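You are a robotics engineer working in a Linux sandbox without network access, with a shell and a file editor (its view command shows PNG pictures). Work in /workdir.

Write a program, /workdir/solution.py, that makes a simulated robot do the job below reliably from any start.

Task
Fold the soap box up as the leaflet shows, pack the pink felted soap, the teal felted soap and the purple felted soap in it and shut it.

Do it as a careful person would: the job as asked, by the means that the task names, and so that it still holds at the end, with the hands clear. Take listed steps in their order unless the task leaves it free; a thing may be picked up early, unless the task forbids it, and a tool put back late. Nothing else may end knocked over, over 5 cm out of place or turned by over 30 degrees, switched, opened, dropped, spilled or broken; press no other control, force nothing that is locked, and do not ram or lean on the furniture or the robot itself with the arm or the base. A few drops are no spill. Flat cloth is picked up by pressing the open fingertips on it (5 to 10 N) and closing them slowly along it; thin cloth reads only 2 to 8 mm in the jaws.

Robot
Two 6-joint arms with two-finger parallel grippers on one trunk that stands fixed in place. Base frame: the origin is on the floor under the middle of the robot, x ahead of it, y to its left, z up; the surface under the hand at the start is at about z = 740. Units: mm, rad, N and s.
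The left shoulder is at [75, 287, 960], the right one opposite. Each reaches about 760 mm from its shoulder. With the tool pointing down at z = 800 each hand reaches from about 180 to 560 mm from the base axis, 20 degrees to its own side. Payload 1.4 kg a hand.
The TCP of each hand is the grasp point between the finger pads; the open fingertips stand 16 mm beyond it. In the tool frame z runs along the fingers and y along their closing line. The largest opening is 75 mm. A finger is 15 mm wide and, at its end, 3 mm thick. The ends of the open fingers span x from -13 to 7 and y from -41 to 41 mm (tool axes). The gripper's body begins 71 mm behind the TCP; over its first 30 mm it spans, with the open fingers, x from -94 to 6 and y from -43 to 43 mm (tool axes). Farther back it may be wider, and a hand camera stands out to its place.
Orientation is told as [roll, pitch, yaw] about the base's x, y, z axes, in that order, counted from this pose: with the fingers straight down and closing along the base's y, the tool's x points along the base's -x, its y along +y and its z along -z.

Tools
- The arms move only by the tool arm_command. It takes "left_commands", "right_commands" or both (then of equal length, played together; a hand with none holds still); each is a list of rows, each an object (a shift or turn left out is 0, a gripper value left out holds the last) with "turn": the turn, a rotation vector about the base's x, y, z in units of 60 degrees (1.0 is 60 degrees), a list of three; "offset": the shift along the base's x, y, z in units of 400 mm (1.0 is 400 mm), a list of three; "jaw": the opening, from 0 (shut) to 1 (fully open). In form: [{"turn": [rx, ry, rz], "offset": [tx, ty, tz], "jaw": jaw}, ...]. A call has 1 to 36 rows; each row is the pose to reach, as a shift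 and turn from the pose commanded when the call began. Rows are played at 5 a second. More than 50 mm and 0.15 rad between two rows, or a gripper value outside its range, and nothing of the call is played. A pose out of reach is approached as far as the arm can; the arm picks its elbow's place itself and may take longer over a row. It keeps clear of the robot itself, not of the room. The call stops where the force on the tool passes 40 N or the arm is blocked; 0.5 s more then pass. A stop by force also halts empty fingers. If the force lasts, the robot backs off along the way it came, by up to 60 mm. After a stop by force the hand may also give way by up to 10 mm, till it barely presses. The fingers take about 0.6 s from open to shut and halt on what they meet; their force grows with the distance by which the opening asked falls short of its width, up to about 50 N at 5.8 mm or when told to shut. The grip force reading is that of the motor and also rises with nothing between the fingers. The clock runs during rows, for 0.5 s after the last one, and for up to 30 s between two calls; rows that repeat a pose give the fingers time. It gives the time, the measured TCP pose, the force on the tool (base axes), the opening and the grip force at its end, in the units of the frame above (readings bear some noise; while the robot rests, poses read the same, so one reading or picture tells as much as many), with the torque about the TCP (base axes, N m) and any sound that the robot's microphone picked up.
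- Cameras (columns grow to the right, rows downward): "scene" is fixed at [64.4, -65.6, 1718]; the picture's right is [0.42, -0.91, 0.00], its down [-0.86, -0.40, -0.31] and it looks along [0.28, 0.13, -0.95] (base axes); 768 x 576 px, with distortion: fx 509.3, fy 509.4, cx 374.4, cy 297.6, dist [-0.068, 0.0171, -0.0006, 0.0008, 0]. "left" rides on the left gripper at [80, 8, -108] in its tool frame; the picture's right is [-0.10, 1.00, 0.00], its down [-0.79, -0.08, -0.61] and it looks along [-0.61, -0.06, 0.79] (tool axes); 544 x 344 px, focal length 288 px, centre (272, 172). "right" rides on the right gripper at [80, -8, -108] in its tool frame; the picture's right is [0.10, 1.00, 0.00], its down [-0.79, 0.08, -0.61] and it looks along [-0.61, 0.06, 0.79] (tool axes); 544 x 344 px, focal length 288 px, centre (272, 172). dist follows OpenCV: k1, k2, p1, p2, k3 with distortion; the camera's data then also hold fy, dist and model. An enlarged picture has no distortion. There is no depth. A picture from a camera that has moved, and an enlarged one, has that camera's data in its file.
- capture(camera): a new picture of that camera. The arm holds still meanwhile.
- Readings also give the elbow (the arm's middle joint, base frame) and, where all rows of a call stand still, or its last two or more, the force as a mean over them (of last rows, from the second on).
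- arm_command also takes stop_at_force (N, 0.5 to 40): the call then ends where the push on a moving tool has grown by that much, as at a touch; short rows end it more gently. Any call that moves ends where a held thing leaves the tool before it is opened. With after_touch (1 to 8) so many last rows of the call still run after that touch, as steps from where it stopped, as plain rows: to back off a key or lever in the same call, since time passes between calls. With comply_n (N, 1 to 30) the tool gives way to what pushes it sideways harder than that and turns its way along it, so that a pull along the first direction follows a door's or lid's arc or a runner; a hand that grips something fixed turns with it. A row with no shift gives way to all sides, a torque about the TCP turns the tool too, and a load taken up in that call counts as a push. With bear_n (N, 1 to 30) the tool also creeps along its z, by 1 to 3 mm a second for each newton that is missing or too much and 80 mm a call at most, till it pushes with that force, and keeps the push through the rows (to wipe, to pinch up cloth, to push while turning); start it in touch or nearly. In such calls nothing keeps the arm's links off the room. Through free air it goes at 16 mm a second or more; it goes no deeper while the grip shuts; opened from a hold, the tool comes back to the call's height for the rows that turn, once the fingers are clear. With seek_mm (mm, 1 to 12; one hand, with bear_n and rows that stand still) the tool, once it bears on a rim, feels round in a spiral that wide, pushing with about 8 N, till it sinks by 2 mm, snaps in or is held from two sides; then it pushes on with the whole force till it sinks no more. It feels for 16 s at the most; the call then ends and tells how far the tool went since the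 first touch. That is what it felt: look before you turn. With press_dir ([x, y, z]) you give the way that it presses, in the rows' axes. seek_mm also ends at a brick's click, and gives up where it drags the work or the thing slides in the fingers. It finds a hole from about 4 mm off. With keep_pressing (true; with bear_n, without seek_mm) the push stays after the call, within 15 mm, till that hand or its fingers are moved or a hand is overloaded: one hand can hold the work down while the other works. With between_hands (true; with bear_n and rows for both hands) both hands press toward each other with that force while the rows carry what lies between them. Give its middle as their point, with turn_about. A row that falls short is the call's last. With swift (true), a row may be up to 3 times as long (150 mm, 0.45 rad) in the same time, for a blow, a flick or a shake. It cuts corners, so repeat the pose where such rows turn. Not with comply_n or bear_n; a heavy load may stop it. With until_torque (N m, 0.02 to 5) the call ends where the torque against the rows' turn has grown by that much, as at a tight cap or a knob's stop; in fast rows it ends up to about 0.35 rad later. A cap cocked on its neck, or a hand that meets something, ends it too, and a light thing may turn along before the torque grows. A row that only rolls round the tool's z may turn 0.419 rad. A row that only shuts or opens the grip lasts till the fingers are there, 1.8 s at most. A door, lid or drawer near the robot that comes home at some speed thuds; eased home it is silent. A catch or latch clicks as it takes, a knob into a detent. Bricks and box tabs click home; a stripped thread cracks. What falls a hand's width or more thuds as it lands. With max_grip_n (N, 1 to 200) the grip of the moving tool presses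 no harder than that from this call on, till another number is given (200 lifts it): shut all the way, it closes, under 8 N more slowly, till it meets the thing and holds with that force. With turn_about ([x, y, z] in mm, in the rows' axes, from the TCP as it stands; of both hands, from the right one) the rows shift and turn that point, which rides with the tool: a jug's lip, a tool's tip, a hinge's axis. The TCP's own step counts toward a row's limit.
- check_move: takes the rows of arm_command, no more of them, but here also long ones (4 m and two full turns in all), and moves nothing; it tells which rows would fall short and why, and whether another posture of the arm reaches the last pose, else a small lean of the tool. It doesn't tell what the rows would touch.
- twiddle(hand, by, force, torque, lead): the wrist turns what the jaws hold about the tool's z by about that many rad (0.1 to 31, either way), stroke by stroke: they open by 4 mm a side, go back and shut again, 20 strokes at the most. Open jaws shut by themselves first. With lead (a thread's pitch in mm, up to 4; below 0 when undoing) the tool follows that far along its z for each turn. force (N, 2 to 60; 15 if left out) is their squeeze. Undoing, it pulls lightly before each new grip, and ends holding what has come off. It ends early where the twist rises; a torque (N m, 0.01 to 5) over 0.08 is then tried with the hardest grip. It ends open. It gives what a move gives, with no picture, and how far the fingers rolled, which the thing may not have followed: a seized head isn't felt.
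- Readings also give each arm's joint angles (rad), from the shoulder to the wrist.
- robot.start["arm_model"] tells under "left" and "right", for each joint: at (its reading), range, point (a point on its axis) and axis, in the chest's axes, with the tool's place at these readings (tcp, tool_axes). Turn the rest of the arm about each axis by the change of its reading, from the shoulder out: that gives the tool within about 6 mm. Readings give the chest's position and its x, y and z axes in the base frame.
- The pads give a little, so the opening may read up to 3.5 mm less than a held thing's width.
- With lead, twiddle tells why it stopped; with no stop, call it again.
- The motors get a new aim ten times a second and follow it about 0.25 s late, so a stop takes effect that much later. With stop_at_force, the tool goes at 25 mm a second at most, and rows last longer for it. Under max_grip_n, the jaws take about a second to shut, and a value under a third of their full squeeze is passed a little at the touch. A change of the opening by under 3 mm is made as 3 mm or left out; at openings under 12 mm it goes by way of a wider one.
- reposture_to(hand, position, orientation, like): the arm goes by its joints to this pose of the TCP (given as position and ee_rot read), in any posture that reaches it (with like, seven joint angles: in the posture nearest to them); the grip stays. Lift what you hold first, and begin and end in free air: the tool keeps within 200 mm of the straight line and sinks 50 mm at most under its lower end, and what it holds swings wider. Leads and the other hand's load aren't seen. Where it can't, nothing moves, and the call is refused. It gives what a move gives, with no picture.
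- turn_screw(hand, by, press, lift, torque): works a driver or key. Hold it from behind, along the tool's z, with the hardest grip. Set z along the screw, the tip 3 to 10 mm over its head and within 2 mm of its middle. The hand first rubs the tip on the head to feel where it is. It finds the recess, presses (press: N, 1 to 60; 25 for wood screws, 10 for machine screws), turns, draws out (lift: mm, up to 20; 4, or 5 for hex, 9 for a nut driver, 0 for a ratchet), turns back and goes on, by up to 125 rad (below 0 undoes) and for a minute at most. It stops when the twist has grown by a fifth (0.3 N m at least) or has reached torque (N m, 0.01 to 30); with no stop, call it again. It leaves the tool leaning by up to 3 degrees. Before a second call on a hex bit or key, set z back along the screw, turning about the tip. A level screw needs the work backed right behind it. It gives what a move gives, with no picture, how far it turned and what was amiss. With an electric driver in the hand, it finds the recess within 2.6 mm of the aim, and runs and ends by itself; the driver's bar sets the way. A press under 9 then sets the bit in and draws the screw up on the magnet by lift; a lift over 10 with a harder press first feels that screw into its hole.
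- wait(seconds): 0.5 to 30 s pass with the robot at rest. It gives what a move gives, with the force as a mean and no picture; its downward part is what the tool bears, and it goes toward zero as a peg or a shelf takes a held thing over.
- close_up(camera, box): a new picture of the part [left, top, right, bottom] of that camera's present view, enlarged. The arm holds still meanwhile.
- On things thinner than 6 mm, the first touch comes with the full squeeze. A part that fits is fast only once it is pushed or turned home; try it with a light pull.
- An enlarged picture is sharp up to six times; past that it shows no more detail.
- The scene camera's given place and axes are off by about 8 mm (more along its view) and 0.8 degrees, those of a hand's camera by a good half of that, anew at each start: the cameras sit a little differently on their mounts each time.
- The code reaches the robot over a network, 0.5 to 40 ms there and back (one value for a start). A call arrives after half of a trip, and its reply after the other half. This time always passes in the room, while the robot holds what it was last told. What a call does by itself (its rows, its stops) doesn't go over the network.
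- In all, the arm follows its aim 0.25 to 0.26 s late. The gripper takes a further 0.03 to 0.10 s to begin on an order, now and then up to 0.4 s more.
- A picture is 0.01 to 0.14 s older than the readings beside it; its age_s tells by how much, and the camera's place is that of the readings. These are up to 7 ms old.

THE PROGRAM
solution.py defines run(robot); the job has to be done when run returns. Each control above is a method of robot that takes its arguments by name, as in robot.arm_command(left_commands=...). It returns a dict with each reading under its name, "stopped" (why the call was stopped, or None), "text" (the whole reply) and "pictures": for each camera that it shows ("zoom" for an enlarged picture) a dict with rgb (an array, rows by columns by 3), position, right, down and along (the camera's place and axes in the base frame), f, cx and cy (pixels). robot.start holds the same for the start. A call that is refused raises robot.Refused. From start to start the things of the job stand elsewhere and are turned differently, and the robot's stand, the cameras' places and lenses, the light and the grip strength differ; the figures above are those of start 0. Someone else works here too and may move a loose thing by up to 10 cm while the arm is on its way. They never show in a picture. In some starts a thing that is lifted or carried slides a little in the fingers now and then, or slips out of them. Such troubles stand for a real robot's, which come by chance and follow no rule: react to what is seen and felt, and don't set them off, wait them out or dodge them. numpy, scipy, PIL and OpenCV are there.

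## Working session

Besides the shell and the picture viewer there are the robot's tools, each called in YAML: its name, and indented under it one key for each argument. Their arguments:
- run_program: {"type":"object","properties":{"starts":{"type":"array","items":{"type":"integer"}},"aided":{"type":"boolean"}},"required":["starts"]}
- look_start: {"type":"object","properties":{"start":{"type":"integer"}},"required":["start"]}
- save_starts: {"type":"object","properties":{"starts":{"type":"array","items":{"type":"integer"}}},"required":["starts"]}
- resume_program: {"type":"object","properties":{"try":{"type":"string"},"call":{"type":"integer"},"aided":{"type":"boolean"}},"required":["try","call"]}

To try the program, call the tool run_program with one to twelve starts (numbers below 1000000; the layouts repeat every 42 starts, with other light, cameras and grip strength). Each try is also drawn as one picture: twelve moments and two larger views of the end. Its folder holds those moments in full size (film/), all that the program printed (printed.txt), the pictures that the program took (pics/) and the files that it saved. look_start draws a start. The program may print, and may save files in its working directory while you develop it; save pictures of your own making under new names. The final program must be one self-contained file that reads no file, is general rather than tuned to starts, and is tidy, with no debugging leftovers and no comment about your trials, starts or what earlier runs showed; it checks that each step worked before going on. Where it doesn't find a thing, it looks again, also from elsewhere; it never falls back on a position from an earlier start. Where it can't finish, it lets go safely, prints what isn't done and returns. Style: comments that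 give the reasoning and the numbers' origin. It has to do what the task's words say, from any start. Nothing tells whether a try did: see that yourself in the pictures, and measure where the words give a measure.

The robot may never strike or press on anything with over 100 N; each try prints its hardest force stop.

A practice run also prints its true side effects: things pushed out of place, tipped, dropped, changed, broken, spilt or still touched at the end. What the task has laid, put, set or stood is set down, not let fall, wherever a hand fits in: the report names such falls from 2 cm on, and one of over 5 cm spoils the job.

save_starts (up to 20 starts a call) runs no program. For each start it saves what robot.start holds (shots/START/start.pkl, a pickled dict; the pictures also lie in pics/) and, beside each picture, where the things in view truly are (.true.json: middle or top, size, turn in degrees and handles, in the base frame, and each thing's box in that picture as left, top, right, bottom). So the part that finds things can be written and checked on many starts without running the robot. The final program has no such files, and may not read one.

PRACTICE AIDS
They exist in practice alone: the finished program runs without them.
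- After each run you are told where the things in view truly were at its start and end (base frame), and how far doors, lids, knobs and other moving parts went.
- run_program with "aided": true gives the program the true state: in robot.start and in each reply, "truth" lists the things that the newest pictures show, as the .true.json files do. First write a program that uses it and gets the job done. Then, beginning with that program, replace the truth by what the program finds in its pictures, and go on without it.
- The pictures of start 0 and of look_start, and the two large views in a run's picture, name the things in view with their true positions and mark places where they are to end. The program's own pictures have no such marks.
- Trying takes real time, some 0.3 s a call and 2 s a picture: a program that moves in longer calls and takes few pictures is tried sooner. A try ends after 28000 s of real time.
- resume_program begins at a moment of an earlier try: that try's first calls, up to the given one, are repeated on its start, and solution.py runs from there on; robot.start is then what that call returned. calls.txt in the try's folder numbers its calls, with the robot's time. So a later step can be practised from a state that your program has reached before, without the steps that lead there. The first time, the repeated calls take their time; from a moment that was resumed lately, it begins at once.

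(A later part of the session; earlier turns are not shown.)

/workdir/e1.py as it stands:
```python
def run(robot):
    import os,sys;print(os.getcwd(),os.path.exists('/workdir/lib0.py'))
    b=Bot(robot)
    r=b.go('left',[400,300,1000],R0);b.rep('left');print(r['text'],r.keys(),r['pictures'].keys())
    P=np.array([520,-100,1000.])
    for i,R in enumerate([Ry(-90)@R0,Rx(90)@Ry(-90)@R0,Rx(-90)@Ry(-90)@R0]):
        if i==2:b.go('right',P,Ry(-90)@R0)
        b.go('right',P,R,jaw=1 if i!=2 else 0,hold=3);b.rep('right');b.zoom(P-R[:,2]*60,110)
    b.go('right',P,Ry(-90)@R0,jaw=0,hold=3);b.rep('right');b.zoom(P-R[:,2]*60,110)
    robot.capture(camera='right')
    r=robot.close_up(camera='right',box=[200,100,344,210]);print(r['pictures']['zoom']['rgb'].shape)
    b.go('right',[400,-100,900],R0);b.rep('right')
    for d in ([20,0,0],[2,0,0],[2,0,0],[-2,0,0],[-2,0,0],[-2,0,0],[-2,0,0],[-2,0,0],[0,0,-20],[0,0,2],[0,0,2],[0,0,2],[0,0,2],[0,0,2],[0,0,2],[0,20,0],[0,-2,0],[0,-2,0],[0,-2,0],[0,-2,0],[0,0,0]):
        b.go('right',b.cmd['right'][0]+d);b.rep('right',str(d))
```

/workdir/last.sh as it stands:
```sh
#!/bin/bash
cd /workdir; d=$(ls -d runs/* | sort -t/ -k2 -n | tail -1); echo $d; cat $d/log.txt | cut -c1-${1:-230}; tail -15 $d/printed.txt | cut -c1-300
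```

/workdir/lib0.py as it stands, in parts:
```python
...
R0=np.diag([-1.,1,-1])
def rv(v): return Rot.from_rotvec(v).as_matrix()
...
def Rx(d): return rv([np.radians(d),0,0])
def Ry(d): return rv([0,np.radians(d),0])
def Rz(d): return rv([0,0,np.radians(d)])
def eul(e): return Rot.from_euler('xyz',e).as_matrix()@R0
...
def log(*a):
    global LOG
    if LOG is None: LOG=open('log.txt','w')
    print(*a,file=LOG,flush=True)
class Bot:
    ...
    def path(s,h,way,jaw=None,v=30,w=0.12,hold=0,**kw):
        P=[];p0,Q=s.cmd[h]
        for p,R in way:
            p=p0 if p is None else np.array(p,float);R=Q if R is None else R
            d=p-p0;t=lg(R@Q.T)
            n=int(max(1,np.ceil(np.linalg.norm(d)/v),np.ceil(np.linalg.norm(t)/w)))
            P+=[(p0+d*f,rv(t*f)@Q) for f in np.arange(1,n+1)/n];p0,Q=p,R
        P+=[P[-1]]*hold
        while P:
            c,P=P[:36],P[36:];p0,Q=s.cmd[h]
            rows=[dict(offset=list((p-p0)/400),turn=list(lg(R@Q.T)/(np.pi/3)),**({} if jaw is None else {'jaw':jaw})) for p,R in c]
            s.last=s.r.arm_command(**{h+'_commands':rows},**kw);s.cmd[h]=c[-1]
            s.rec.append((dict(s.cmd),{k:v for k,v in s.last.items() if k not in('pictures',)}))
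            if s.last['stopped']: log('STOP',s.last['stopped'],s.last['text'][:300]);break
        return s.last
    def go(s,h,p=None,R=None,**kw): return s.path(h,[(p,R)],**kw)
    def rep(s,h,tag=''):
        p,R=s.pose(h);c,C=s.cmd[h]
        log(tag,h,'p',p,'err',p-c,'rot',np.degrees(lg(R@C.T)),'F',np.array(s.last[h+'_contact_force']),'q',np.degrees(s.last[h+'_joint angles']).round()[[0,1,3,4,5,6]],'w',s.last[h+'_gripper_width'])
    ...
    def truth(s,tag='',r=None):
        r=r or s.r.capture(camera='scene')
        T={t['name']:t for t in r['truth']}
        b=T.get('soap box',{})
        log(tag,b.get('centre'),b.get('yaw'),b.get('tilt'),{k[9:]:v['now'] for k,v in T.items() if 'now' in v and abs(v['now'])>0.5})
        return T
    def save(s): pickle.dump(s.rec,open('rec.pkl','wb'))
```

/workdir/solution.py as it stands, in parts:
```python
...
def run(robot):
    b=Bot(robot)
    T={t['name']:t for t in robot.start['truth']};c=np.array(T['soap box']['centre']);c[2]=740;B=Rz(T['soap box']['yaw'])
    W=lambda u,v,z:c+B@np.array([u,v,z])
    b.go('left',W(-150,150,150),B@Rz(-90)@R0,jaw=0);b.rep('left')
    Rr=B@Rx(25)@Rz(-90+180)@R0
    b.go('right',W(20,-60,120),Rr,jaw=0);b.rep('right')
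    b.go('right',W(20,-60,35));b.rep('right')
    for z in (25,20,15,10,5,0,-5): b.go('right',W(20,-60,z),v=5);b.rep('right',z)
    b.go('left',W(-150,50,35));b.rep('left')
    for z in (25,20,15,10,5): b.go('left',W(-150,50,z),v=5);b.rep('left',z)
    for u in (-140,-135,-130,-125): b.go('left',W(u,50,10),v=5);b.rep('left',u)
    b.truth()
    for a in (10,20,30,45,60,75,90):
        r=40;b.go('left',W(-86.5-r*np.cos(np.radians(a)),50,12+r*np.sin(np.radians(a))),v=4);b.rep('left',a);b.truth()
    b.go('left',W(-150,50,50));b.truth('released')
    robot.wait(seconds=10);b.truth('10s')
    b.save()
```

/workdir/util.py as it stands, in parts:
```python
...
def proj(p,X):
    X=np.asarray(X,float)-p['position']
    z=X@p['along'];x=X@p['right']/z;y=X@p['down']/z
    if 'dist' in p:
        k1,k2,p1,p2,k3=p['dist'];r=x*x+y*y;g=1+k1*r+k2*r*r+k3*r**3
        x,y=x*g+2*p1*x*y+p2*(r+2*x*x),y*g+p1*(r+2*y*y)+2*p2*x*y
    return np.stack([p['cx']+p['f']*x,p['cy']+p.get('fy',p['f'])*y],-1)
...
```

View /workdir/runs/006_start12/film.png

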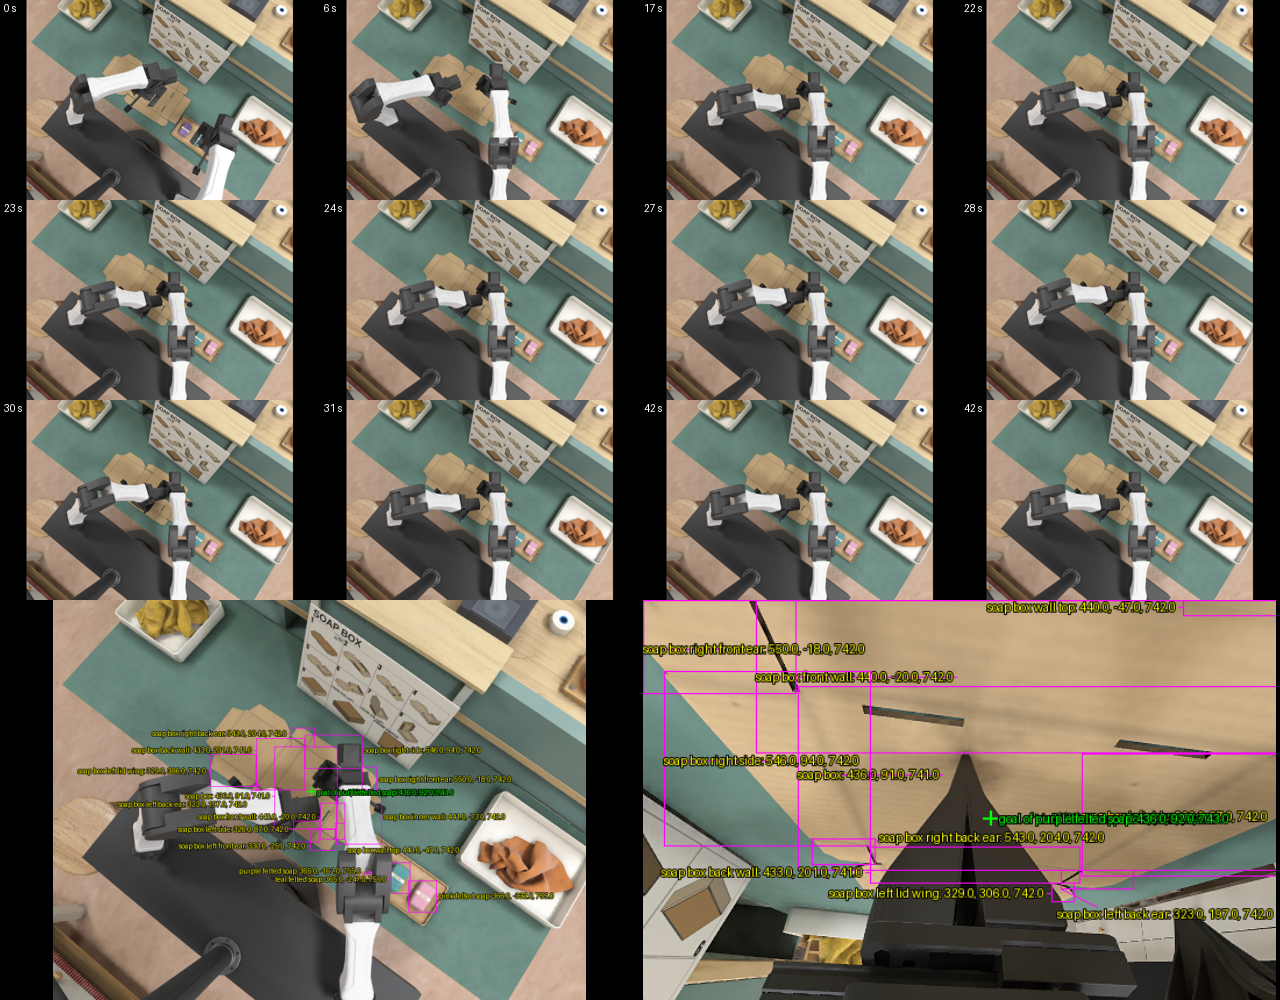

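```bash
cd /workdir; cat > k0.py <<'E'
import pickle,numpy as np
from lib0 import *
np.set_printoptions(precision=3,suppress=True,linewidth=200)
idx=[0,1,3,4,5,6]
def at(m,q):
    P=np.array(m['point'])[idx];A=np.array(m['axis'])[idx];A/=np.linalg.norm(A,axis=1)[:,None];a=np.array(m['at'])[idx]
    R=np.eye(3);t=np.zeros(3);pp=[];aa=[]
    for i in range(6):
        pp.append(R@P[i]+t);aa.append(R@A[i])
        Q=rv(A[i]*(q[i]-a[i]));t=R@(P[i]-Q@P[i])+t;R=R@Q
    return np.array(pp),np.array(aa),R@np.array(m['tcp'])+t,R@np.array(m['tool_axes']).T
for h in('left','right'):
  out=[];ex=[]
  for s in range(42):
    d=pickle.load(open(f'shots/{s}/start.pkl','rb'));m=d['arm_model'][h]
    p,a,t,R=at(m,[0,0,np.pi/2,np.pi/2,np.pi/2,0]);out.append(np.r_[p.ravel(),t,R.ravel(),a.ravel()])
    c=d['pictures'][h];Rt=eul(d[h+'_ee_rot']);ex.append(np.r_[Rt.T@(c['position']-d[h+'_position']),Rt.T@c['right'],Rt.T@c['along'],c['f'],d['chest position']])
  o=np.array(out);print(h,o.mean(0)[:21].reshape(-1,3),o.mean(0)[21:].reshape(-1,3),o.std(0).max())
  print(np.mean(ex,0),np.std(ex,0))
for s in range(0,42,3):
    d=pickle.load(open(f'shots/{s}/start.pkl','rb'));c=d['pictures']['scene'];print(s,c['position'],c['along'],c['f'],d['left_position'],d['right_position'])
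E
python3 k0.py
```

```text
left [[ 60.    300.    -40.9  ]
 [ 80.002 299.987  -0.   ]
 [ 80.004 299.973 264.001]
 [325.003 299.978 323.993]
 [364.502 300.01  250.   ]
 [325.002 300.008 214.69 ]
 [280.987 300.01   83.694]] [[-1. -0. -0.]
 [-0.  1. -0.]
 [ 0. -0. -1.]
 [ 0.  0. -1.]
 [-0.  1.  0.]
 [-0.  1.  0.]
 [-0.  1. -0.]
 [ 1.  0. -0.]
 [ 0.  0.  1.]] 0.039156733176086436
[  79.809    7.822 -108.058   -0.097    0.995    0.      -0.609   -0.06     0.791  288.5      0.01     0.007  960.012] [0.192 0.195 0.147 0.001 0.    0.001 0.001 0.001 0.001 0.    0.087 0.11  0.11 ]
right [[  60.    -300.     -40.9  ]
 [  80.01  -299.975   -0.   ]
 [  80.002 -299.975  263.998]
 [ 325.006 -299.974  324.007]
 [ 364.504 -300.001  250.005]
 [ 324.996 -300.003  214.708]
 [ 280.996 -300.001   83.705]] [[-1.  0.  0.]
 [-0.  1.  0.]
 [-0.  0. -1.]
 [ 0.  0.  1.]
 [-0.  1.  0.]
 [-0.  1. -0.]
 [-0.  1. -0.]
 [-1. -0. -0.]
 [ 0.  0. -1.]] 0.04500081790758165
[  79.771   -7.851 -107.386    0.098    0.995    0.      -0.609    0.06     0.791  288.5      0.01     0.007  960.012] [0.611 0.592 0.161 0.001 0.    0.001 0.001 0.001 0.001 0.    0.087 0.11  0.11 ]
0 [  64.4  -65.6 1718. ] [ 0.285  0.131 -0.95 ] 509.3 [260.7, 78.0, 995.7] [378.4, -178.9, 953.2]
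3 [ 139.7  363.2 1766. ] [ 0.155 -0.252 -0.955] 567.8 [271.9, 29.7, 953.6] [319.1, -231.2, 952.7]
6 [ 165.9   24.9 1765.5] [ 0.231  0.056 -0.971] 555.4 [349.3, 188.3, 954.7] [300.4, -144.3, 1016.6]
9 [ 112.9 1209.3 1498.4] [ 0.212 -0.821 -0.529] 731.5 [360.3, 165.9, 954.9] [353.4, -174.0, 954.1]
12 [ 231.1  -65.9 1793.9] [ 0.16   0.119 -0.98 ] 546.3 [325.7, 80.6, 952.3] [311.4, -241.8, 953.0]
15 [ 128.5  708.9 1612.4] [ 0.251 -0.525 -0.813] 561.0 [358.2, 243.2, 952.4] [291.3, -414.1, 950.4]
18 [  37.   -69.7 1822.9] [ 0.338  0.173 -0.925] 723.5 [320.3, 230.1, 953.5] [281.0, -431.6, 990.5]
21 [  80.1   30.3 1795.4] [ 0.242  0.082 -0.967] 548.3 [280.4, 182.2, 1008.3] [326.0, -74.1, 954.4]
24 [ -42.9   51.  1783. ] [ 0.44   0.023 -0.898] 708.2 [315.6, 106.9, 953.5] [297.2, -148.7, 1013.0]
27 [ 159.8 -178.  2070.9] [ 0.319  0.148 -0.936] 731.5 [321.9, 90.7, 953.3] [279.8, -181.7, 1008.1]
30 [ 149.7    0.5 1749.4] [ 0.165  0.033 -0.986] 516.6 [321.1, 86.5, 953.6] [275.8, -187.4, 1017.1]
33 [ 306.2  693.8 1395.8] [ 0.153 -0.76  -0.631] 549.3 [274.0, -0.3, 955.3] [238.5, -601.0, 955.9]
36 [ 259.   258.7 1820.7] [ 0.067 -0.208 -0.976] 461.5 [323.8, 79.5, 953.6] [289.8, -164.0, 1021.4]
39 [ 209.5  472.1 1710.3] [ 0.201 -0.353 -0.914] 513.1 [359.2, 166.6, 954.8] [352.7, -175.3, 953.9]
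```

```bash
cd /workdir; cat > kin.py <<'E'
import numpy as np
from lib0 import rv,lg,Rx,Ry,Rz,R0
SG={'left':-1,'right':1}
LO=np.array([-2.583,-1.536,0.035,-1.536,0.035,-2.059]);HI=np.array([3.019,2.059,3.054,1.536,3.107,2.059])
REF=np.array([0,0,np.pi/2,np.pi/2,np.pi/2,0])
def ax(k,a):
    c,s=np.cos(a),np.sin(a)
    return np.array([[[1,0,0],[0,c,-s],[0,s,c]],[[c,0,s],[0,1,0],[-s,0,c]],[[c,-s,0],[s,c,0],[0,0,1]]][k])
def frames(h,q):
    s=SG[h];d=q-REF
    R1=ax(2,s*d[0]);p1=np.array([60,-300.*s,960])
    R2=R1@ax(1,d[1]);p2=p1+R1@[20,0,0]
    R3=R2@ax(1,d[2]);p3=p2+R2@[0,0,264]
    R4=R3@ax(1,d[3]);p4=p3+R3@[245,0,60]
    R5=R4@ax(0,-s*d[4]);p5=p4+R4@[0,0,-74]
    R6=R5@ax(2,-s*d[5])@R0;p6=p5+R6@[44,0,166.3]
    return [(p1,R1),(p2,R2),(p3,R3),(p4,R4),(p5,R5),(p6,R6)]
def fk(h,q): return frames(h,q)[5]
def ik(h,p,R):
    s=SG[h];W=p-R@[44,0,166.3]-[60,-300.*s,960]
    a=np.arctan2(W[1],W[0]);Q=ax(2,-a)@R@R0   # = Ry(pitch) Rx(b) Rz(c)
    b=np.arcsin(np.clip(-Q[1,2],-1,1));pitch=np.arctan2(Q[0,2],Q[2,2]);c=np.arctan2(Q[1,0],Q[1,1])
    x=np.hypot(W[0],W[1])-20+74*np.sin(pitch);z=W[2]+74*np.cos(pitch);D=np.hypot(x,z);L=np.hypot(245,60)
    k=(264**2+D*D-L*L)/(2*264*D)
    if abs(k)>1: return None
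    q2=np.arctan2(x,z)-np.arccos(k)
    f=np.arctan2(x-264*np.sin(q2),z-264*np.cos(q2))-np.arctan2(245,60)
    return REF+[s*a,q2,f-q2,pitch-f,-s*b,-s*c]
def margin(q): return -1 if q is None else min((q-LO).min(),(HI-q).min())
def seg(a,b,r,n): return [np.r_[np.array(a)+(np.array(b)-np.array(a))*t,r] for t in np.linspace(0,1,n)]
def spheres(h,q,w=0):
    F=frames(h,q);y=w/2
    L={1:seg([0,0,0],[0,0,264],42,6),
       2:seg([0,0,0],[50,0,60],48,2)+seg([60,0,60],[215,0,60],36,5),
       3:seg([0,0,0],[35,0,0],44,2)+seg([62,0,-30],[70,0,-74],38,3),
       4:seg([0,0,0],[0,0,-60],38,3),
       5:seg([-20,0,-115],[80,-8*SG[h],-108],10,6)+[[80,-8*SG[h],-108,20]]}
    for x in(-12,-44,-78):
        L[5]+=seg([x,-28,-82],[x,28,-82],21,3)
        for k in(-1,1): L[5]+=[[x,k*(y+10),-62,19]]
    for k in(-1,1):
        L[5]+=[[-3,k*(y+1),8,8],[-5,k*(y+3),-10,11],[-8,k*(y+6),-32,15],[-32,k*(y+6),-35,16]]
    L[5]+=[[-80,0,-110,20]]
    out=[]
    for i,l in L.items():
        l=np.array(l,float);out.append(np.c_[l[:,:3]@F[i][1].T+F[i][0],l[:,3]])
    return np.vstack(out)
def gap(A,B): return (np.linalg.norm(A[:,None,:3]-B[None,:,:3],axis=2)-A[:,None,3]-B[None,:,3]).min()
def qof(d,h): return np.array(d[h+'_joint angles'])[[0,1,3,4,5,6]]
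E
cat > k1.py <<'E'
from kin import *;from util import *;from lib0 import eul
ims=[]
for s in (9,10,8,33):
    d=pickle.load(open(f'shots/{s}/start.pkl','rb'));p=d['pictures']['scene'];im=cv2.resize(p['rgb'],None,fx=2,fy=2)
    for h in SG:
        q=qof(d,h);t,R=fk(h,q);print(np.round(t-d[h+'_position'],1),np.round(ik(h,np.array(d[h+'_position']),eul(d[h+'_ee_rot']))-q,3))
        S=spheres(h,q,75)
        if h=='left':
          for c,x in zip(proj(p,S[:,:3]),S): cv2.circle(im,tuple((2*c).astype(int)),int(2*x[3]*p['f']/((x[:3]-p['position'])@p['along'])),(255,255,0),1)
    c=(2*proj(p,frames('left',qof(d,'left'))[4][0])).astype(int);im=np.pad(im,((300,300),(300,300),(0,0)));ims.append(im[c[1]+50:c[1]+600,c[0]+50:c[0]+600])
Image.fromarray(np.vstack([np.hstack(ims[:2]),np.hstack(ims[2:])])).save('tmp/a.png')
rec=pickle.load(open('runs/006_start12/rec.pkl','rb'))
print([round(gap(spheres('left',qof(r,'left')),spheres('right',qof(r,'right')))) for c,r in rec])
E
python3 k1.py
```

```text
[ 0.  -0.1  0.3] [-0.  0. -0.  0.  0. -0.]
[ 0.1 -0.1 -0.3] [ 0. -0.  0. -0. -0. -0.]
[ 0.1  0.3 -0.1] [ 0. -0. -0.  0.  0.  0.]
[ 0.2 -0.4 -0.4] [ 0. -0. -0. -0.  0. -0.]
[-0.  -0.1  0.2] [-0. -0.  0. -0.  0.  0.]
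[ 0.3  0.  -0. ] [-0. -0.  0. -0. -0.  0.]
[0.2 0.1 0.2] [ 0.  0. -0.  0.  0. -0.]
[0.  0.  0.1] [-0. -0.  0. -0. -0. -0.]
[309, 92, 115, 116, 118, 119, 119, 119, 118, 119, 49, 49, 49, 50, 50, 50, 45, 42, 39, 35, 34, 32, 26, 19, 12, 10, 9, 52]
```

View /workdir/tmp/a.png

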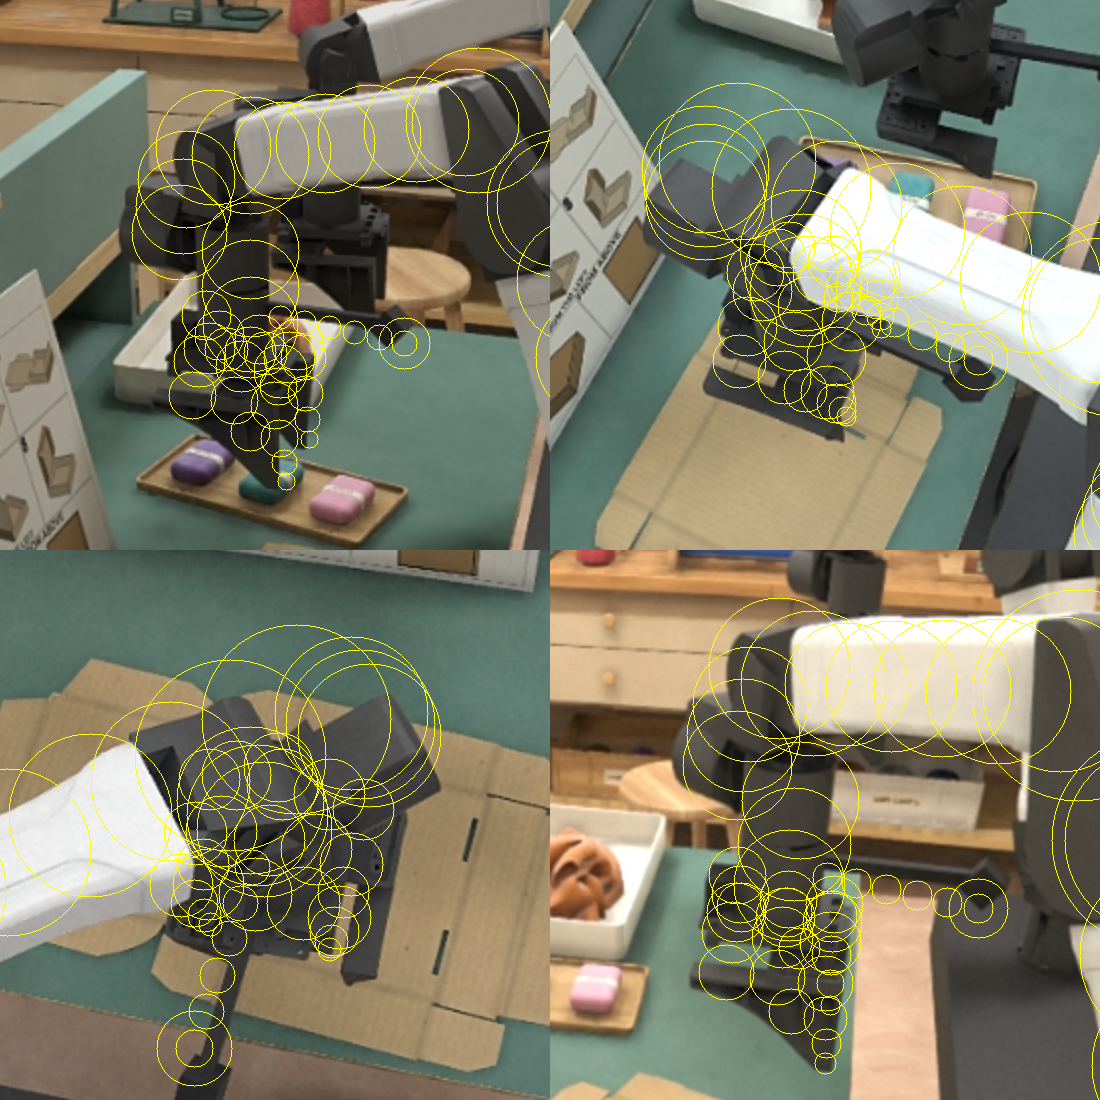

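```bash
cd /workdir; sed -i 's/seg(\[62,0,-30\],\[70,0,-74\],38,3)/seg([62,0,-40],[80,0,-76],42,2)/; s/\[\[80,-8\*SG\[h\],-108,20\]\]/[[90,-8*SG[h],-120,22]]/' kin.py
cat > e3.py <<'E'
import sys;sys.path.insert(0,'/workdir')
from lib0 import *
def run(robot):
    b=Bot(robot)
    T={t['name']:t for t in robot.start['truth']};c=np.array(T['soap box']['centre']);c[2]=740;B=Rz(T['soap box']['yaw'])
    W=lambda u,v,z:c+B@np.array([u,v,z])
    t=50
    Rl=B@Ry(-t)@Rz(-90)@R0;tp=Rl@np.array([-3,-40,16])
    b.go('left',W(-150,50,80)-tp,Rl,jaw=1);b.rep('left')
    Rr=B@Rx(25)@Rz(90)@R0
    b.go('right',W(20,-50,120),Rr,jaw=0)
    b.go('right',W(20,-50,35))
    b.go('right',W(20,-50,-20),v=5);b.rep('right')
    b.go('left',W(-155,30,20)-tp);b.rep('left')
    for z in (10,5,0,-3): b.go('left',W(-155,30,z)-tp,v=5);b.rep('left',z)
    for u in (-145,-137,-130,-123,-116): b.go('left',W(u,30,-3)-tp,v=3);b.rep('left',u);b.truth()
    robot.capture(camera='left')
    for u,z in ((-116,3),(-116,10),(-110,18),(-100,25),(-90,28),(-80,28)):
        b.go('left',W(u,30,z)-tp,v=3);b.rep('left',(u,z));b.truth();robot.capture(camera='left')
    b.rep('right')
    b.go('left',W(-170,30,30)-tp);b.truth('released')
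    robot.wait(seconds=10);b.truth('10s')
    b.save()
E
cp e3.py solution.py
```

```text
(no output)
```

run_program:
  starts: [12]
  aided: true

```text
start 12: the program ran to its end; ended at 42 s after 42 calls; force stops 0; side effects: soap box is still touched; picture: runs/007_start12/film.png
truly, at the start (base frame, mm): soap box middle [430.0, 87.0, 741.0], turned 3.0 degrees; pink felted soap middle [366.0, -332.0, 755.0], turned 0.0 degrees; soap box inside top [430.0, 89.0, 743.0], turned 3.0 degrees; teal felted soap middle [365.0, -247.0, 755.0], turned 0.0 degrees; purple felted soap middle [365.0, -162.0, 755.0], turned 0.0 degrees; soap box left side middle [320.0, 81.0, 741.0], turned to 0.0 degrees (shut 90.0, open 0.0); soap tray middle [365.0, -247.0, 746.0], turned 0.0 degrees; soap box left back ear middle [315.0, 191.0, 741.0], turned to 0.0 degrees (shut 90.0, open 0.0); soap box left front ear middle [327.0, -31.0, 741.0], turned to -0.0 degrees (shut 90.0, open 0.0); soap box back wall middle [424.0, 197.0, 741.0], turned to -0.0 degrees (shut 90.0, open 0.0); soap box front wall middle [436.0, -23.0, 741.0], turned to -0.0 degrees (shut 90.0, open 0.0); soap box wall top middle [438.0, -50.0, 741.0], turned to -0.0 degrees (shut 90.0, open 0.0); soap box inner wall middle [439.0, -76.0, 741.0], turned to 0.0 degrees (shut 90.0, open 0.0); soap box left lid wing middle [318.0, 300.0, 741.0], turned to 0.0 degrees (shut 90.0, open 0.0); soap box right side middle [540.0, 93.0, 741.0], turned to 0.0 degrees (shut 90.0, open 0.0); soap box lid middle [419.0, 302.0, 741.0], turned to 0.0 degrees (shut 90.0, open 0.0)
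truly, at the end (base frame, mm): soap box middle [433.0, 89.0, 741.0], turned 3.0 degrees; pink felted soap middle [366.0, -332.0, 755.0], turned 0.0 degrees; soap box inside top [433.0, 91.0, 743.0], turned 3.0 degrees; teal felted soap middle [365.0, -247.0, 755.0], turned 0.0 degrees; purple felted soap middle [365.0, -162.0, 755.0], turned 0.0 degrees; soap box front wall middle [439.0, -21.0, 742.0], turned to 0.0 degrees (shut 90.0, open 0.0); soap box wall top middle [440.0, -48.0, 742.0], turned to -0.0 degrees (shut 90.0, open 0.0); soap box left side middle [323.0, 84.0, 741.0], turned to 0.0 degrees (shut 90.0, open 0.0); soap box left back ear middle [318.0, 193.0, 742.0], turned to 0.0 degrees (shut 90.0, open 0.0); soap box right side middle [543.0, 95.0, 742.0], turned to 0.0 degrees (shut 90.0, open 0.0); soap box right front ear middle [549.0, -17.0, 742.0], turned to 0.0 degrees (shut 90.0, open 0.0); soap box inner wall middle [442.0, -74.0, 742.0], turned to -0.0 degrees (shut 90.0, open 0.0); soap box left front ear middle [329.0, -29.0, 742.0], turned to 0.0 degrees (shut 90.0, open 0.0); soap box back wall middle [428.0, 199.0, 741.0], turned to 0.0 degrees (shut 90.0, open 0.0); soap box right back ear middle [538.0, 204.0, 742.0], turned to 0.0 degrees (shut 90.0, open 0.0); soap box left lid wing middle [322.0, 302.0, 742.0], turned to 0.0 degrees (shut 90.0, open 0.0)
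truly, parts that move: soap box left side turns from 90 (shut) to 0 (open) degrees: 0 at the start, 0 to 0 on the way, 0 at the end; soap box left back ear turns from 90 (shut) to 0 (open) degrees: 0 at the start, 0 to 0 on the way, 0 at the end; soap box left front ear turns from 90 (shut) to 0 (open) degrees: -0 at the start, -0 to -0 on the way, 0 at the end; soap box back wall turns from 90 (shut) to 0 (open) degrees: -0 at the start, -0 to -0 on the way, 0 at the end; soap box front wall turns from 90 (shut) to 0 (open) degrees: -0 at the start, -0 to -0 on the way, 0 at the end; soap box wall top turns from 90 (shut) to 0 (open) degrees: -0 at the start, -0 to -0 on the way, -0 at the end; soap box inner wall turns from 90 (shut) to 0 (open) degrees: 0 at the start, 0 to 0 on the way, -0 at the end; soap box left lid wing turns from 90 (shut) to 0 (open) degrees: 0 at the start, 0 to 0 on the way, 0 at the end
```

```bash
cd /workdir; ./last.sh; cat > mont.py <<'E'
import sys,glob,os,numpy as np,cv2
from PIL import Image
# mont.py pattern [cols] [width] [run]
runs=sorted(glob.glob('/workdir/runs/*'),key=lambda d:int(os.path.basename(d).split('_')[0]))
d=runs[-1] if len(sys.argv)<5 else [r for r in runs if os.path.basename(r).startswith(sys.argv[4])][0]
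f=[]
for p in sys.argv[1].split(','): f+=sorted(glob.glob(d+'/'+p))
cols=int(sys.argv[2]) if len(sys.argv)>2 else 3;w=int(sys.argv[3]) if len(sys.argv)>3 else 500
I=[]
for x in f:
    a=np.array(Image.open(x).convert('RGB'));a=cv2.resize(a,(w,int(w*a.shape[0]/a.shape[1])),interpolation=cv2.INTER_AREA)
    cv2.putText(a,os.path.basename(x)[:-4],(4,14),0,.5,(255,255,0),1);I.append(a)
h=max(a.shape[0] for a in I);I=[np.pad(a,((0,h-a.shape[0]),(0,0),(0,0))) for a in I]
while len(I)%cols:I.append(I[0]*0)
Image.fromarray(np.vstack([np.hstack(I[i:i+cols]) for i in range(0,len(I),cols)])).save('/workdir/tmp/a.png');print(len(f))
E
python3 mont.py 'pics/0[1-9]*_left.png' 3 420
```

```text
runs/007_start12
 left p [290.4 134.4 859. ] err [-0.5  1.6 -1.9] rot [0.2 0.3 0.3] F [ 1.4 -3.3 -1.3] q [ 64.   5. 147.   3. 135. -33.] w 75.0
 right p [456.3  39.  759.5] err [ 3.7  0.9 39.5] rot [ 0.4 -0.6 -0.3] F [-4.6 -3.7 14.3] q [ 38.  59.  66.  39.  70. -52.] w 0.0
 left p [286.7 113.6 802.3] err [-0.2  1.1  1.4] rot [-0.2  0.1 -0.1] F [0.6 3.9 3.8] q [ 67.  22. 146. -10. 136. -30.] w 75.0
10 left p [286.1 113.6 791.9] err [-0.8  1.1  1. ] rot [-0.   0.2 -0.1] F [0.9 2.6 2.8] q [ 67.  25. 146. -13. 136. -30.] w 75.0
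5 left p [286.8 113.5 790.7] err [-0.1  1.   4.8] rot [-0.3 -0.   0. ] F [-1.1  2.7  3.4] q [ 67.  25. 146. -14. 136. -30.] w 75.0
0 left p [286.7 113.3 790.7] err [-0.2  0.8  9.8] rot [-0.3 -0.   0. ] F [0.  2.5 2.5] q [ 67.  25. 146. -14. 136. -30.] w 75.0
-3 left p [286.7 113.3 790.7] err [-0.2  0.8 12.8] rot [-0.3 -0.   0. ] F [0.3 1.8 2.7] q [ 67.  25. 146. -14. 136. -30.] w 75.0
-145 left p [296.3 114.7 792. ] err [-0.6  1.6 14.1] rot [-0.1 -0.4  0.1] F [-1.   2.4  0.4] q [ 65.  25. 146. -16. 136. -32.] w 75.0
 [431.0, 88.0, 741.0] 3.0 0 {}
-137 left p [303.4 115.2 792.5] err [-1.5  1.7 14.6] rot [ 0.  -0.3  0.2] F [-1.   1.4  1.7] q [ 63.  26. 145. -17. 135. -34.] w 75.0
 [431.0, 88.0, 741.0] 3.0 0 {}
-130 left p [309.6 116.2 792.7] err [-2.3  2.3 14.8] rot [ 0.4 -0.4 -0. ] F [-1.8  2.9  3.2] q [ 62.  26. 145. -18. 134. -36.] w 75.0
 [431.0, 88.0, 741.0] 3.0 0 {}
-123 left p [317.2 115.3 792.9] err [-1.7  1.1 15. ] rot [ 0.4 -0.5  0. ] F [-3.5  1.9  5.8] q [ 61.  27. 144. -19. 134. -38.] w 74.8
 [432.0, 88.0, 741.0] 3.0 0 {}
-116 left p [324.7 116.5 793.8] err [-1.2  1.9 15.9] rot [ 0.4 -0.6  0.2] F [-1.8  1.7  2.7] q [ 59.  27. 144. -20. 133. -39.] w 75.0
 [433.0, 89.0, 741.0] 3.0 0 {}
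(-116, 3) left p [324.4 117.1 794.3] err [-1.5  2.5 10.4] rot [ 0.8 -0.3  0.2] F [ 0.8 -0.4 -3.1] q [ 59.  27. 144. -19. 133. -39.] w 75.0
 [433.0, 89.0, 741.0] 3.0 0 {}
(-116, 10) left p [325.  116.6 800.9] err [-0.9  2.  10. ] rot [ 0.5 -0.1  0.2] F [ 0.  -1.  -2.6] q [ 59.  25. 144. -17. 133. -39.] w 75.0
 [433.0, 89.0, 741.0] 3.0 0 {}
(-110, 18) left p [329.4 116.5 807.2] err [-2.5  1.6  8.3] rot [0.5 0.  0.2] F [ 0.8  1.  -3.1] q [ 58.  23. 143. -16. 133. -40.] w 75.0
 [433.0, 89.0, 741.0] 3.0 0 {}
(-100, 25) left p [338.3 118.  814.3] err [-3.5  2.6  8.4] rot [0.7 0.1 0.2] F [-0.6 -1.2 -2.9] q [ 57.  22. 142. -15. 132. -42.] w 75.0
 [433.0, 89.0, 741.0] 3.0 0 {}
(-90, 28) left p [349.8 118.4 817.7] err [-2.   2.5  8.8] rot [0.5 0.1 0.2] F [-0.1  1.  -1.3] q [ 55.  22. 141. -15. 131. -45.] w 75.0
 [433.0, 89.0, 741.0] 3.0 0 {}
(-80, 28) left p [360.4 117.  821.9] err [-1.4  0.5 13. ] rot [ 0.  -0.2  0.2] F [-1.9  0.9 -0.3] q [ 53.  22. 140. -16. 130. -46.] w 75.0
 [433.0, 89.0, 741.0] 3.0 0 {}
 right p [458.9  41.4 759.8] err [ 6.3  3.3 39.8] rot [ 1.2 -0.9 -0.2] F [-4.4 -3.6 12.6] q [ 38.  60.  66.  38.  69. -52.] w 0.0
released [433.0, 89.0, 741.0] 3.0 0 {}
10s [433.0, 89.0, 741.0] 3.0 0 {}
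7
```

View /workdir/tmp/a.png

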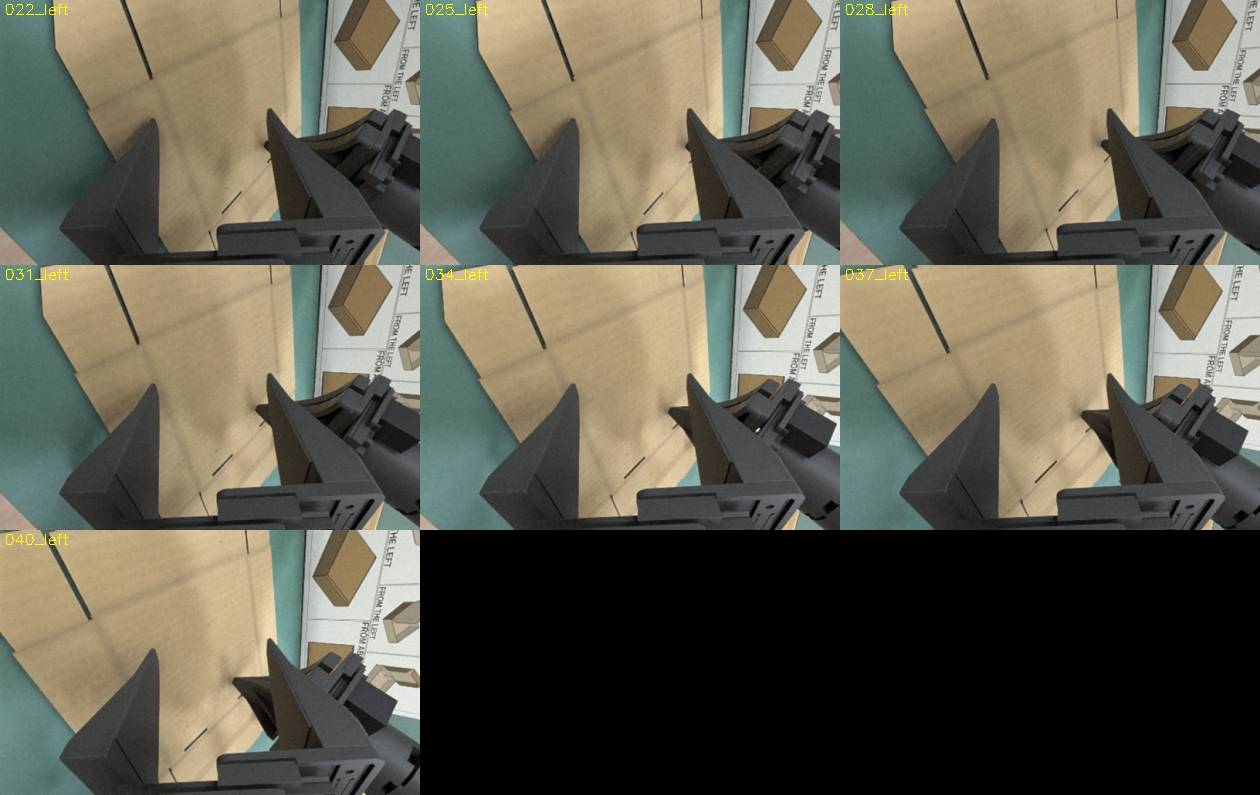

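```bash
cd /workdir; python3 - <<'E'
import pickle
rec=pickle.load(open('runs/007_start12/rec.pkl','rb'))
for i in (6,7): print([l for l in rec[i][1]['text'].split('\n') if not l.startswith(('left_','right_','chest','t:'))], [k for k in rec[i][1] if not k.startswith(('left_','right_'))])
E
python3 - <<'E'
s=open('/workdir/lib0.py').read()
s=s.replace("            if s.last['stopped']:","            x=[l for l in s.last['text'].split('\\n') if not l.startswith(('left_','right_','chest','t:','left joints allow','right joints allow'))]\n            if x: log('  TEXT',x)\n            if s.last['stopped']:")
open('/workdir/lib0.py','w').write(s)
E
sed -i 's/t=50/t=40/' e3.py; cp e3.py solution.py
```

```text
["left hand out of reach, approached as far as the arm can: row 1 (row 1: the arm would meet the robot's body; short by 3.0 mm and 0.0 rad)", "left joints allow a turn about the tool's z of: [0.0, -0.175]"] ['stopped', 'text', 't', 'left hand out of reach, approached as far as the arm can', "left joints allow a turn about the tool's z of", 'chest position', 'chest axes', 'truth']
["left hand out of reach, approached as far as the arm can: row 1 (row 1: the arm would meet the robot's body; short by 5.0 mm and 0.0 rad)", "left joints allow a turn about the tool's z of: [0.0, -0.175]"] ['stopped', 'text', 't', 'left hand out of reach, approached as far as the arm can', "left joints allow a turn about the tool's z of", 'chest position', 'chest axes', 'truth']
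```

run_program:
  starts: [14]
  aided: true

```text
start 14: the program ran to its end; ended at 41 s after 42 calls; force stops 1, the hardest at 41 N; side effects: soap box is still touched; picture: runs/008_start14/film.png
truly, at the start (base frame, mm): soap box middle [487.0, 94.0, 741.0], turned -12.0 degrees; pink felted soap middle [407.0, -402.0, 755.0], turned 6.0 degrees; soap box inside top [488.0, 96.0, 743.0], turned -12.0 degrees; teal felted soap middle [398.0, -317.0, 755.0], turned 6.0 degrees; purple felted soap middle [390.0, -232.0, 755.0], turned 6.0 degrees; soap tray middle [398.0, -317.0, 746.0], turned 6.0 degrees; soap box left front ear middle [356.0, 8.0, 741.0], turned to -0.0 degrees (shut 90.0, open 0.0); soap box left side middle [380.0, 118.0, 741.0], turned to 0.0 degrees (shut 90.0, open 0.0); soap box inner wall middle [452.0, -66.0, 741.0], turned to 0.0 degrees (shut 90.0, open 0.0); soap box wall top middle [458.0, -40.0, 741.0], turned to -0.0 degrees (shut 90.0, open 0.0); soap box left back ear middle [404.0, 225.0, 741.0], turned to 0.0 degrees (shut 90.0, open 0.0); soap box front wall middle [463.0, -14.0, 741.0], turned to -0.0 degrees (shut 90.0, open 0.0); soap box back wall middle [511.0, 202.0, 741.0], turned to -0.0 degrees (shut 90.0, open 0.0); soap box right front ear middle [570.0, -39.0, 741.0], turned to -0.0 degrees (shut 90.0, open 0.0); soap box left lid wing middle [436.0, 329.0, 741.0], turned to 0.0 degrees (shut 90.0, open 0.0); soap box right side middle [595.0, 70.0, 741.0], turned to 0.0 degrees (shut 90.0, open 0.0)
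truly, at the end (base frame, mm): soap box middle [488.0, 94.0, 741.0], turned -12.0 degrees; pink felted soap middle [407.0, -402.0, 755.0], turned 6.0 degrees; soap box inside top [488.0, 96.0, 743.0], turned -12.0 degrees; teal felted soap middle [398.0, -317.0, 755.0], turned 6.0 degrees; purple felted soap middle [390.0, -232.0, 755.0], turned 6.0 degrees; soap box front wall middle [464.0, -13.0, 742.0], turned to 0.0 degrees (shut 90.0, open 0.0); soap box wall top middle [458.0, -40.0, 742.0], turned to -0.0 degrees (shut 90.0, open 0.0); soap box right side middle [595.0, 71.0, 742.0], turned to 0.0 degrees (shut 90.0, open 0.0); soap box left side middle [380.0, 118.0, 742.0], turned to 0.0 degrees (shut 90.0, open 0.0); soap box right front ear middle [571.0, -39.0, 742.0], turned to 0.0 degrees (shut 90.0, open 0.0); soap box left back ear middle [404.0, 225.0, 742.0], turned to 0.0 degrees (shut 90.0, open 0.0); soap box inner wall middle [452.0, -65.0, 742.0], turned to -0.0 degrees (shut 90.0, open 0.0); soap box left front ear middle [356.0, 8.0, 742.0], turned to 0.0 degrees (shut 90.0, open 0.0); soap box back wall middle [511.0, 202.0, 741.0], turned to -0.0 degrees (shut 90.0, open 0.0); soap box right back ear middle [618.0, 178.0, 742.0], turned to 0.0 degrees (shut 90.0, open 0.0); soap box left lid wing middle [437.0, 329.0, 742.0], turned to 0.0 degrees (shut 90.0, open 0.0)
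truly, parts that move: soap box left front ear turns from 90 (shut) to 0 (open) degrees: -0 at the start, -0 to -0 on the way, 0 at the end; soap box left side turns from 90 (shut) to 0 (open) degrees: 0 at the start, 0 to 0 on the way, 0 at the end; soap box inner wall turns from 90 (shut) to 0 (open) degrees: 0 at the start, 0 to 0 on the way, -0 at the end; soap box wall top turns from 90 (shut) to 0 (open) degrees: -0 at the start, -0 to -0 on the way, -0 at the end; soap box left back ear turns from 90 (shut) to 0 (open) degrees: 0 at the start, 0 to 0 on the way, 0 at the end; soap box front wall turns from 90 (shut) to 0 (open) degrees: -0 at the start, -0 to -0 on the way, 0 at the end; soap box back wall turns from 90 (shut) to 0 (open) degrees: -0 at the start, -0 to -0 on the way, -0 at the end; soap box right front ear turns from 90 (shut) to 0 (open) degrees: -0 at the start, -0 to -0 on the way, 0 at the end
```

```bash
cd /workdir; ./last.sh; python3 mont.py 'pics/0[1-9]*_left.png' 4 350
```

```text
runs/008_start14
 left p [372.  172.3 860.6] err [ 0.8 -0.5  2.6] rot [-0.2 -0.2  0.2] F [ 2.  -3.4  0.7] q [ 37.   1. 148.  -6. 106. -70.] w 74.9
 right p [499.6  42.4 762.2] err [ 3.4  1.5 42.2] rot [ 0.3 -0.8 -0.4] F [-8.4 -6.8 13.1] q [ 36.  67.  52.  41.  74. -39.] w 0.0
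 left p [364.3 154.2 800.4] err [ 2.1 -0.1  2.4] rot [-0.6 -0.2 -0.1] F [0.3 1.3 3.6] q [ 41.  17. 151. -24. 108. -67.] w 74.9
10 left p [363.6 153.5 789.7] err [ 1.4 -0.8  1.7] rot [-0.4 -0.  -0.2] F [0.7 0.3 3. ] q [ 41.  20. 151. -27. 108. -67.] w 74.9
5 left p [363.8 153.8 785.2] err [ 1.6 -0.5  2.2] rot [-0.4 -0.  -0.1] F [-0.4  0.2  2.6] q [ 41.  21. 151. -28. 108. -67.] w 74.9
0 left p [363.8 153.7 784.2] err [ 1.6 -0.6  6.2] rot [-0.3 -0.5  0. ] F [-2.7  2.1  7.9] q [ 41.  22. 151. -29. 108. -67.] w 74.9
-3 left p [363.8 154.5 783.6] err [1.6 0.2 8.6] rot [-0.2 -0.8  0.2] F [-5.3  1.9 14. ] q [ 41.  22. 151. -30. 109. -67.] w 74.9
-145 left p [364.8 154.4 783.1] err [-7.1  2.2  8.1] rot [ 0.6 -0.4  0. ] F [-15.9   3.1  21.4] q [ 41.  22. 151. -29. 109. -67.] w 74.9
 [487.0, 94.0, 741.0] -12.0 0 {}
-137 left p [366.1 154.  782.5] err [-13.7   3.5   7.5] rot [ 1.7  0.8 -0.3] F [-19.9   2.9  26.8] q [ 41.  22. 149. -26. 109. -67.] w 74.9
 [487.0, 94.0, 741.0] -12.0 0 {}
-130 left p [366.9 153.5 781.6] err [-19.7   4.4   6.6] rot [ 2.6  1.7 -0.5] F [-23.8   2.3  28.9] q [ 41.  22. 148. -24. 109. -68.] w 74.9
 [487.0, 94.0, 741.0] -12.0 0 {}
  TEXT ['stops so far: 1, the hardest at 41 N', 'stopped in row 3 (left hand): the force on the tool passed its limit at 41 N (the readings are from after the stop); the commanded pose is now the measured one']
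STOP stopped in row 3 (left hand): the force on the tool passed its limit at 41 N (the readings are from after the stop); the commanded pose is now the measured one t: 19.6
left_position: [367.0, 152.4, 783.9]
left_ee_rot: [0.648, 0.051, -1.791]
left_contact_force: [1.0, -2.2, 2.8]
left_moment: [0.09, 0.08, 0.05]
left_gripper_width: 74.9
left_gripper_force: 0.0
left_joint angles: [0.724, 0.38, 0.0, 2.566, -0.372, 1.904, -1.182]
left_elbow: [147.8, 221.9, 1205.0
-123 left p [367.  152.4 783.9] err [-26.5   4.8   8.9] rot [ 3.5  2.2 -0.5] F [ 1.  -2.2  2.8] q [ 41.  22. 147. -21. 109. -68.] w 74.9
 [488.0, 94.0, 741.0] -12.0 0 {}
  TEXT ['stops so far: 1, the hardest at 41 N']
-116 left p [369.1 153.6 783.1] err [-31.2   7.4   8.1] rot [ 3.6  2.4 -0.6] F [-6.   1.6  6.4] q [ 41.  22. 147. -21. 109. -68.] w 74.9
 [488.0, 94.0, 742.0] -12.0 0 {}
  TEXT ['stops so far: 1, the hardest at 41 N']
(-116, 3) left p [372.5 153.8 784.6] err [-27.8   7.6   3.6] rot [ 3.4  2.3 -0.3] F [-0.9  0.5 -2.6] q [ 41.  22. 146. -21. 109. -68.] w 74.9
 [488.0, 94.0, 742.0] -12.0 0 {}
  TEXT ['stops so far: 1, the hardest at 41 N']
(-116, 10) left p [372.2 153.9 790.8] err [-28.1   7.7   2.8] rot [ 3.4  2.4 -0.3] F [-0.1 -1.3 -2.9] q [ 41.  20. 146. -19. 109. -68.] w 74.9
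 [488.0, 94.0, 742.0] -12.0 0 {}
  TEXT ['stops so far: 1, the hardest at 41 N']
(-110, 18) left p [377.2 153.  798.3] err [-29.    8.1   2.3] rot [ 3.4  2.5 -0.4] F [-1.1 -0.1 -3.2] q [ 40.  19. 145. -16. 108. -69.] w 74.9
 [488.0, 94.0, 742.0] -12.0 0 {}
  TEXT ['stops so far: 1, the hardest at 41 N']
(-100, 25) left p [386.9 150.  805.2] err [-29.1   7.2   2.2] rot [ 3.4  2.4 -0.4] F [-0.8  0.1 -2.6] q [ 39.  19. 142. -14. 108. -70.] w 74.9
 [488.0, 94.0, 742.0] -12.0 0 {}
  TEXT ['stops so far: 1, the hardest at 41 N']
(-90, 28) left p [398.2 146.7 812.2] err [-27.5   5.9   6.2] rot [ 3.   1.9 -0.4] F [-1.8  0.6  0.3] q [ 38.  19. 140. -13. 107. -70.] w 74.9
 [488.0, 94.0, 741.0] -12.0 0 {}
  TEXT ['stops so far: 1, the hardest at 41 N']
(-80, 28) left p [408.4 144.1 814.7] err [-27.1   5.4   8.7] rot [ 2.7  1.7 -0.3] F [-5.1  3.1  2.3] q [ 37.  20. 138. -12. 107. -71.] w 74.9
 [488.0, 94.0, 741.0] -12.0 0 {}
 right p [500.5  42.  765.6] err [ 4.3  1.1 45.6] rot [ 0.4 -0.8 -0.5] F [-0.1  0.2  0.2] q [ 36.  66.  52.  42.  74. -39.] w 0.0
  TEXT ['stops so far: 1, the hardest at 41 N']
released [488.0, 94.0, 741.0] -12.0 0 {}
10s [488.0, 94.0, 741.0] -12.0 0 {}
7
```

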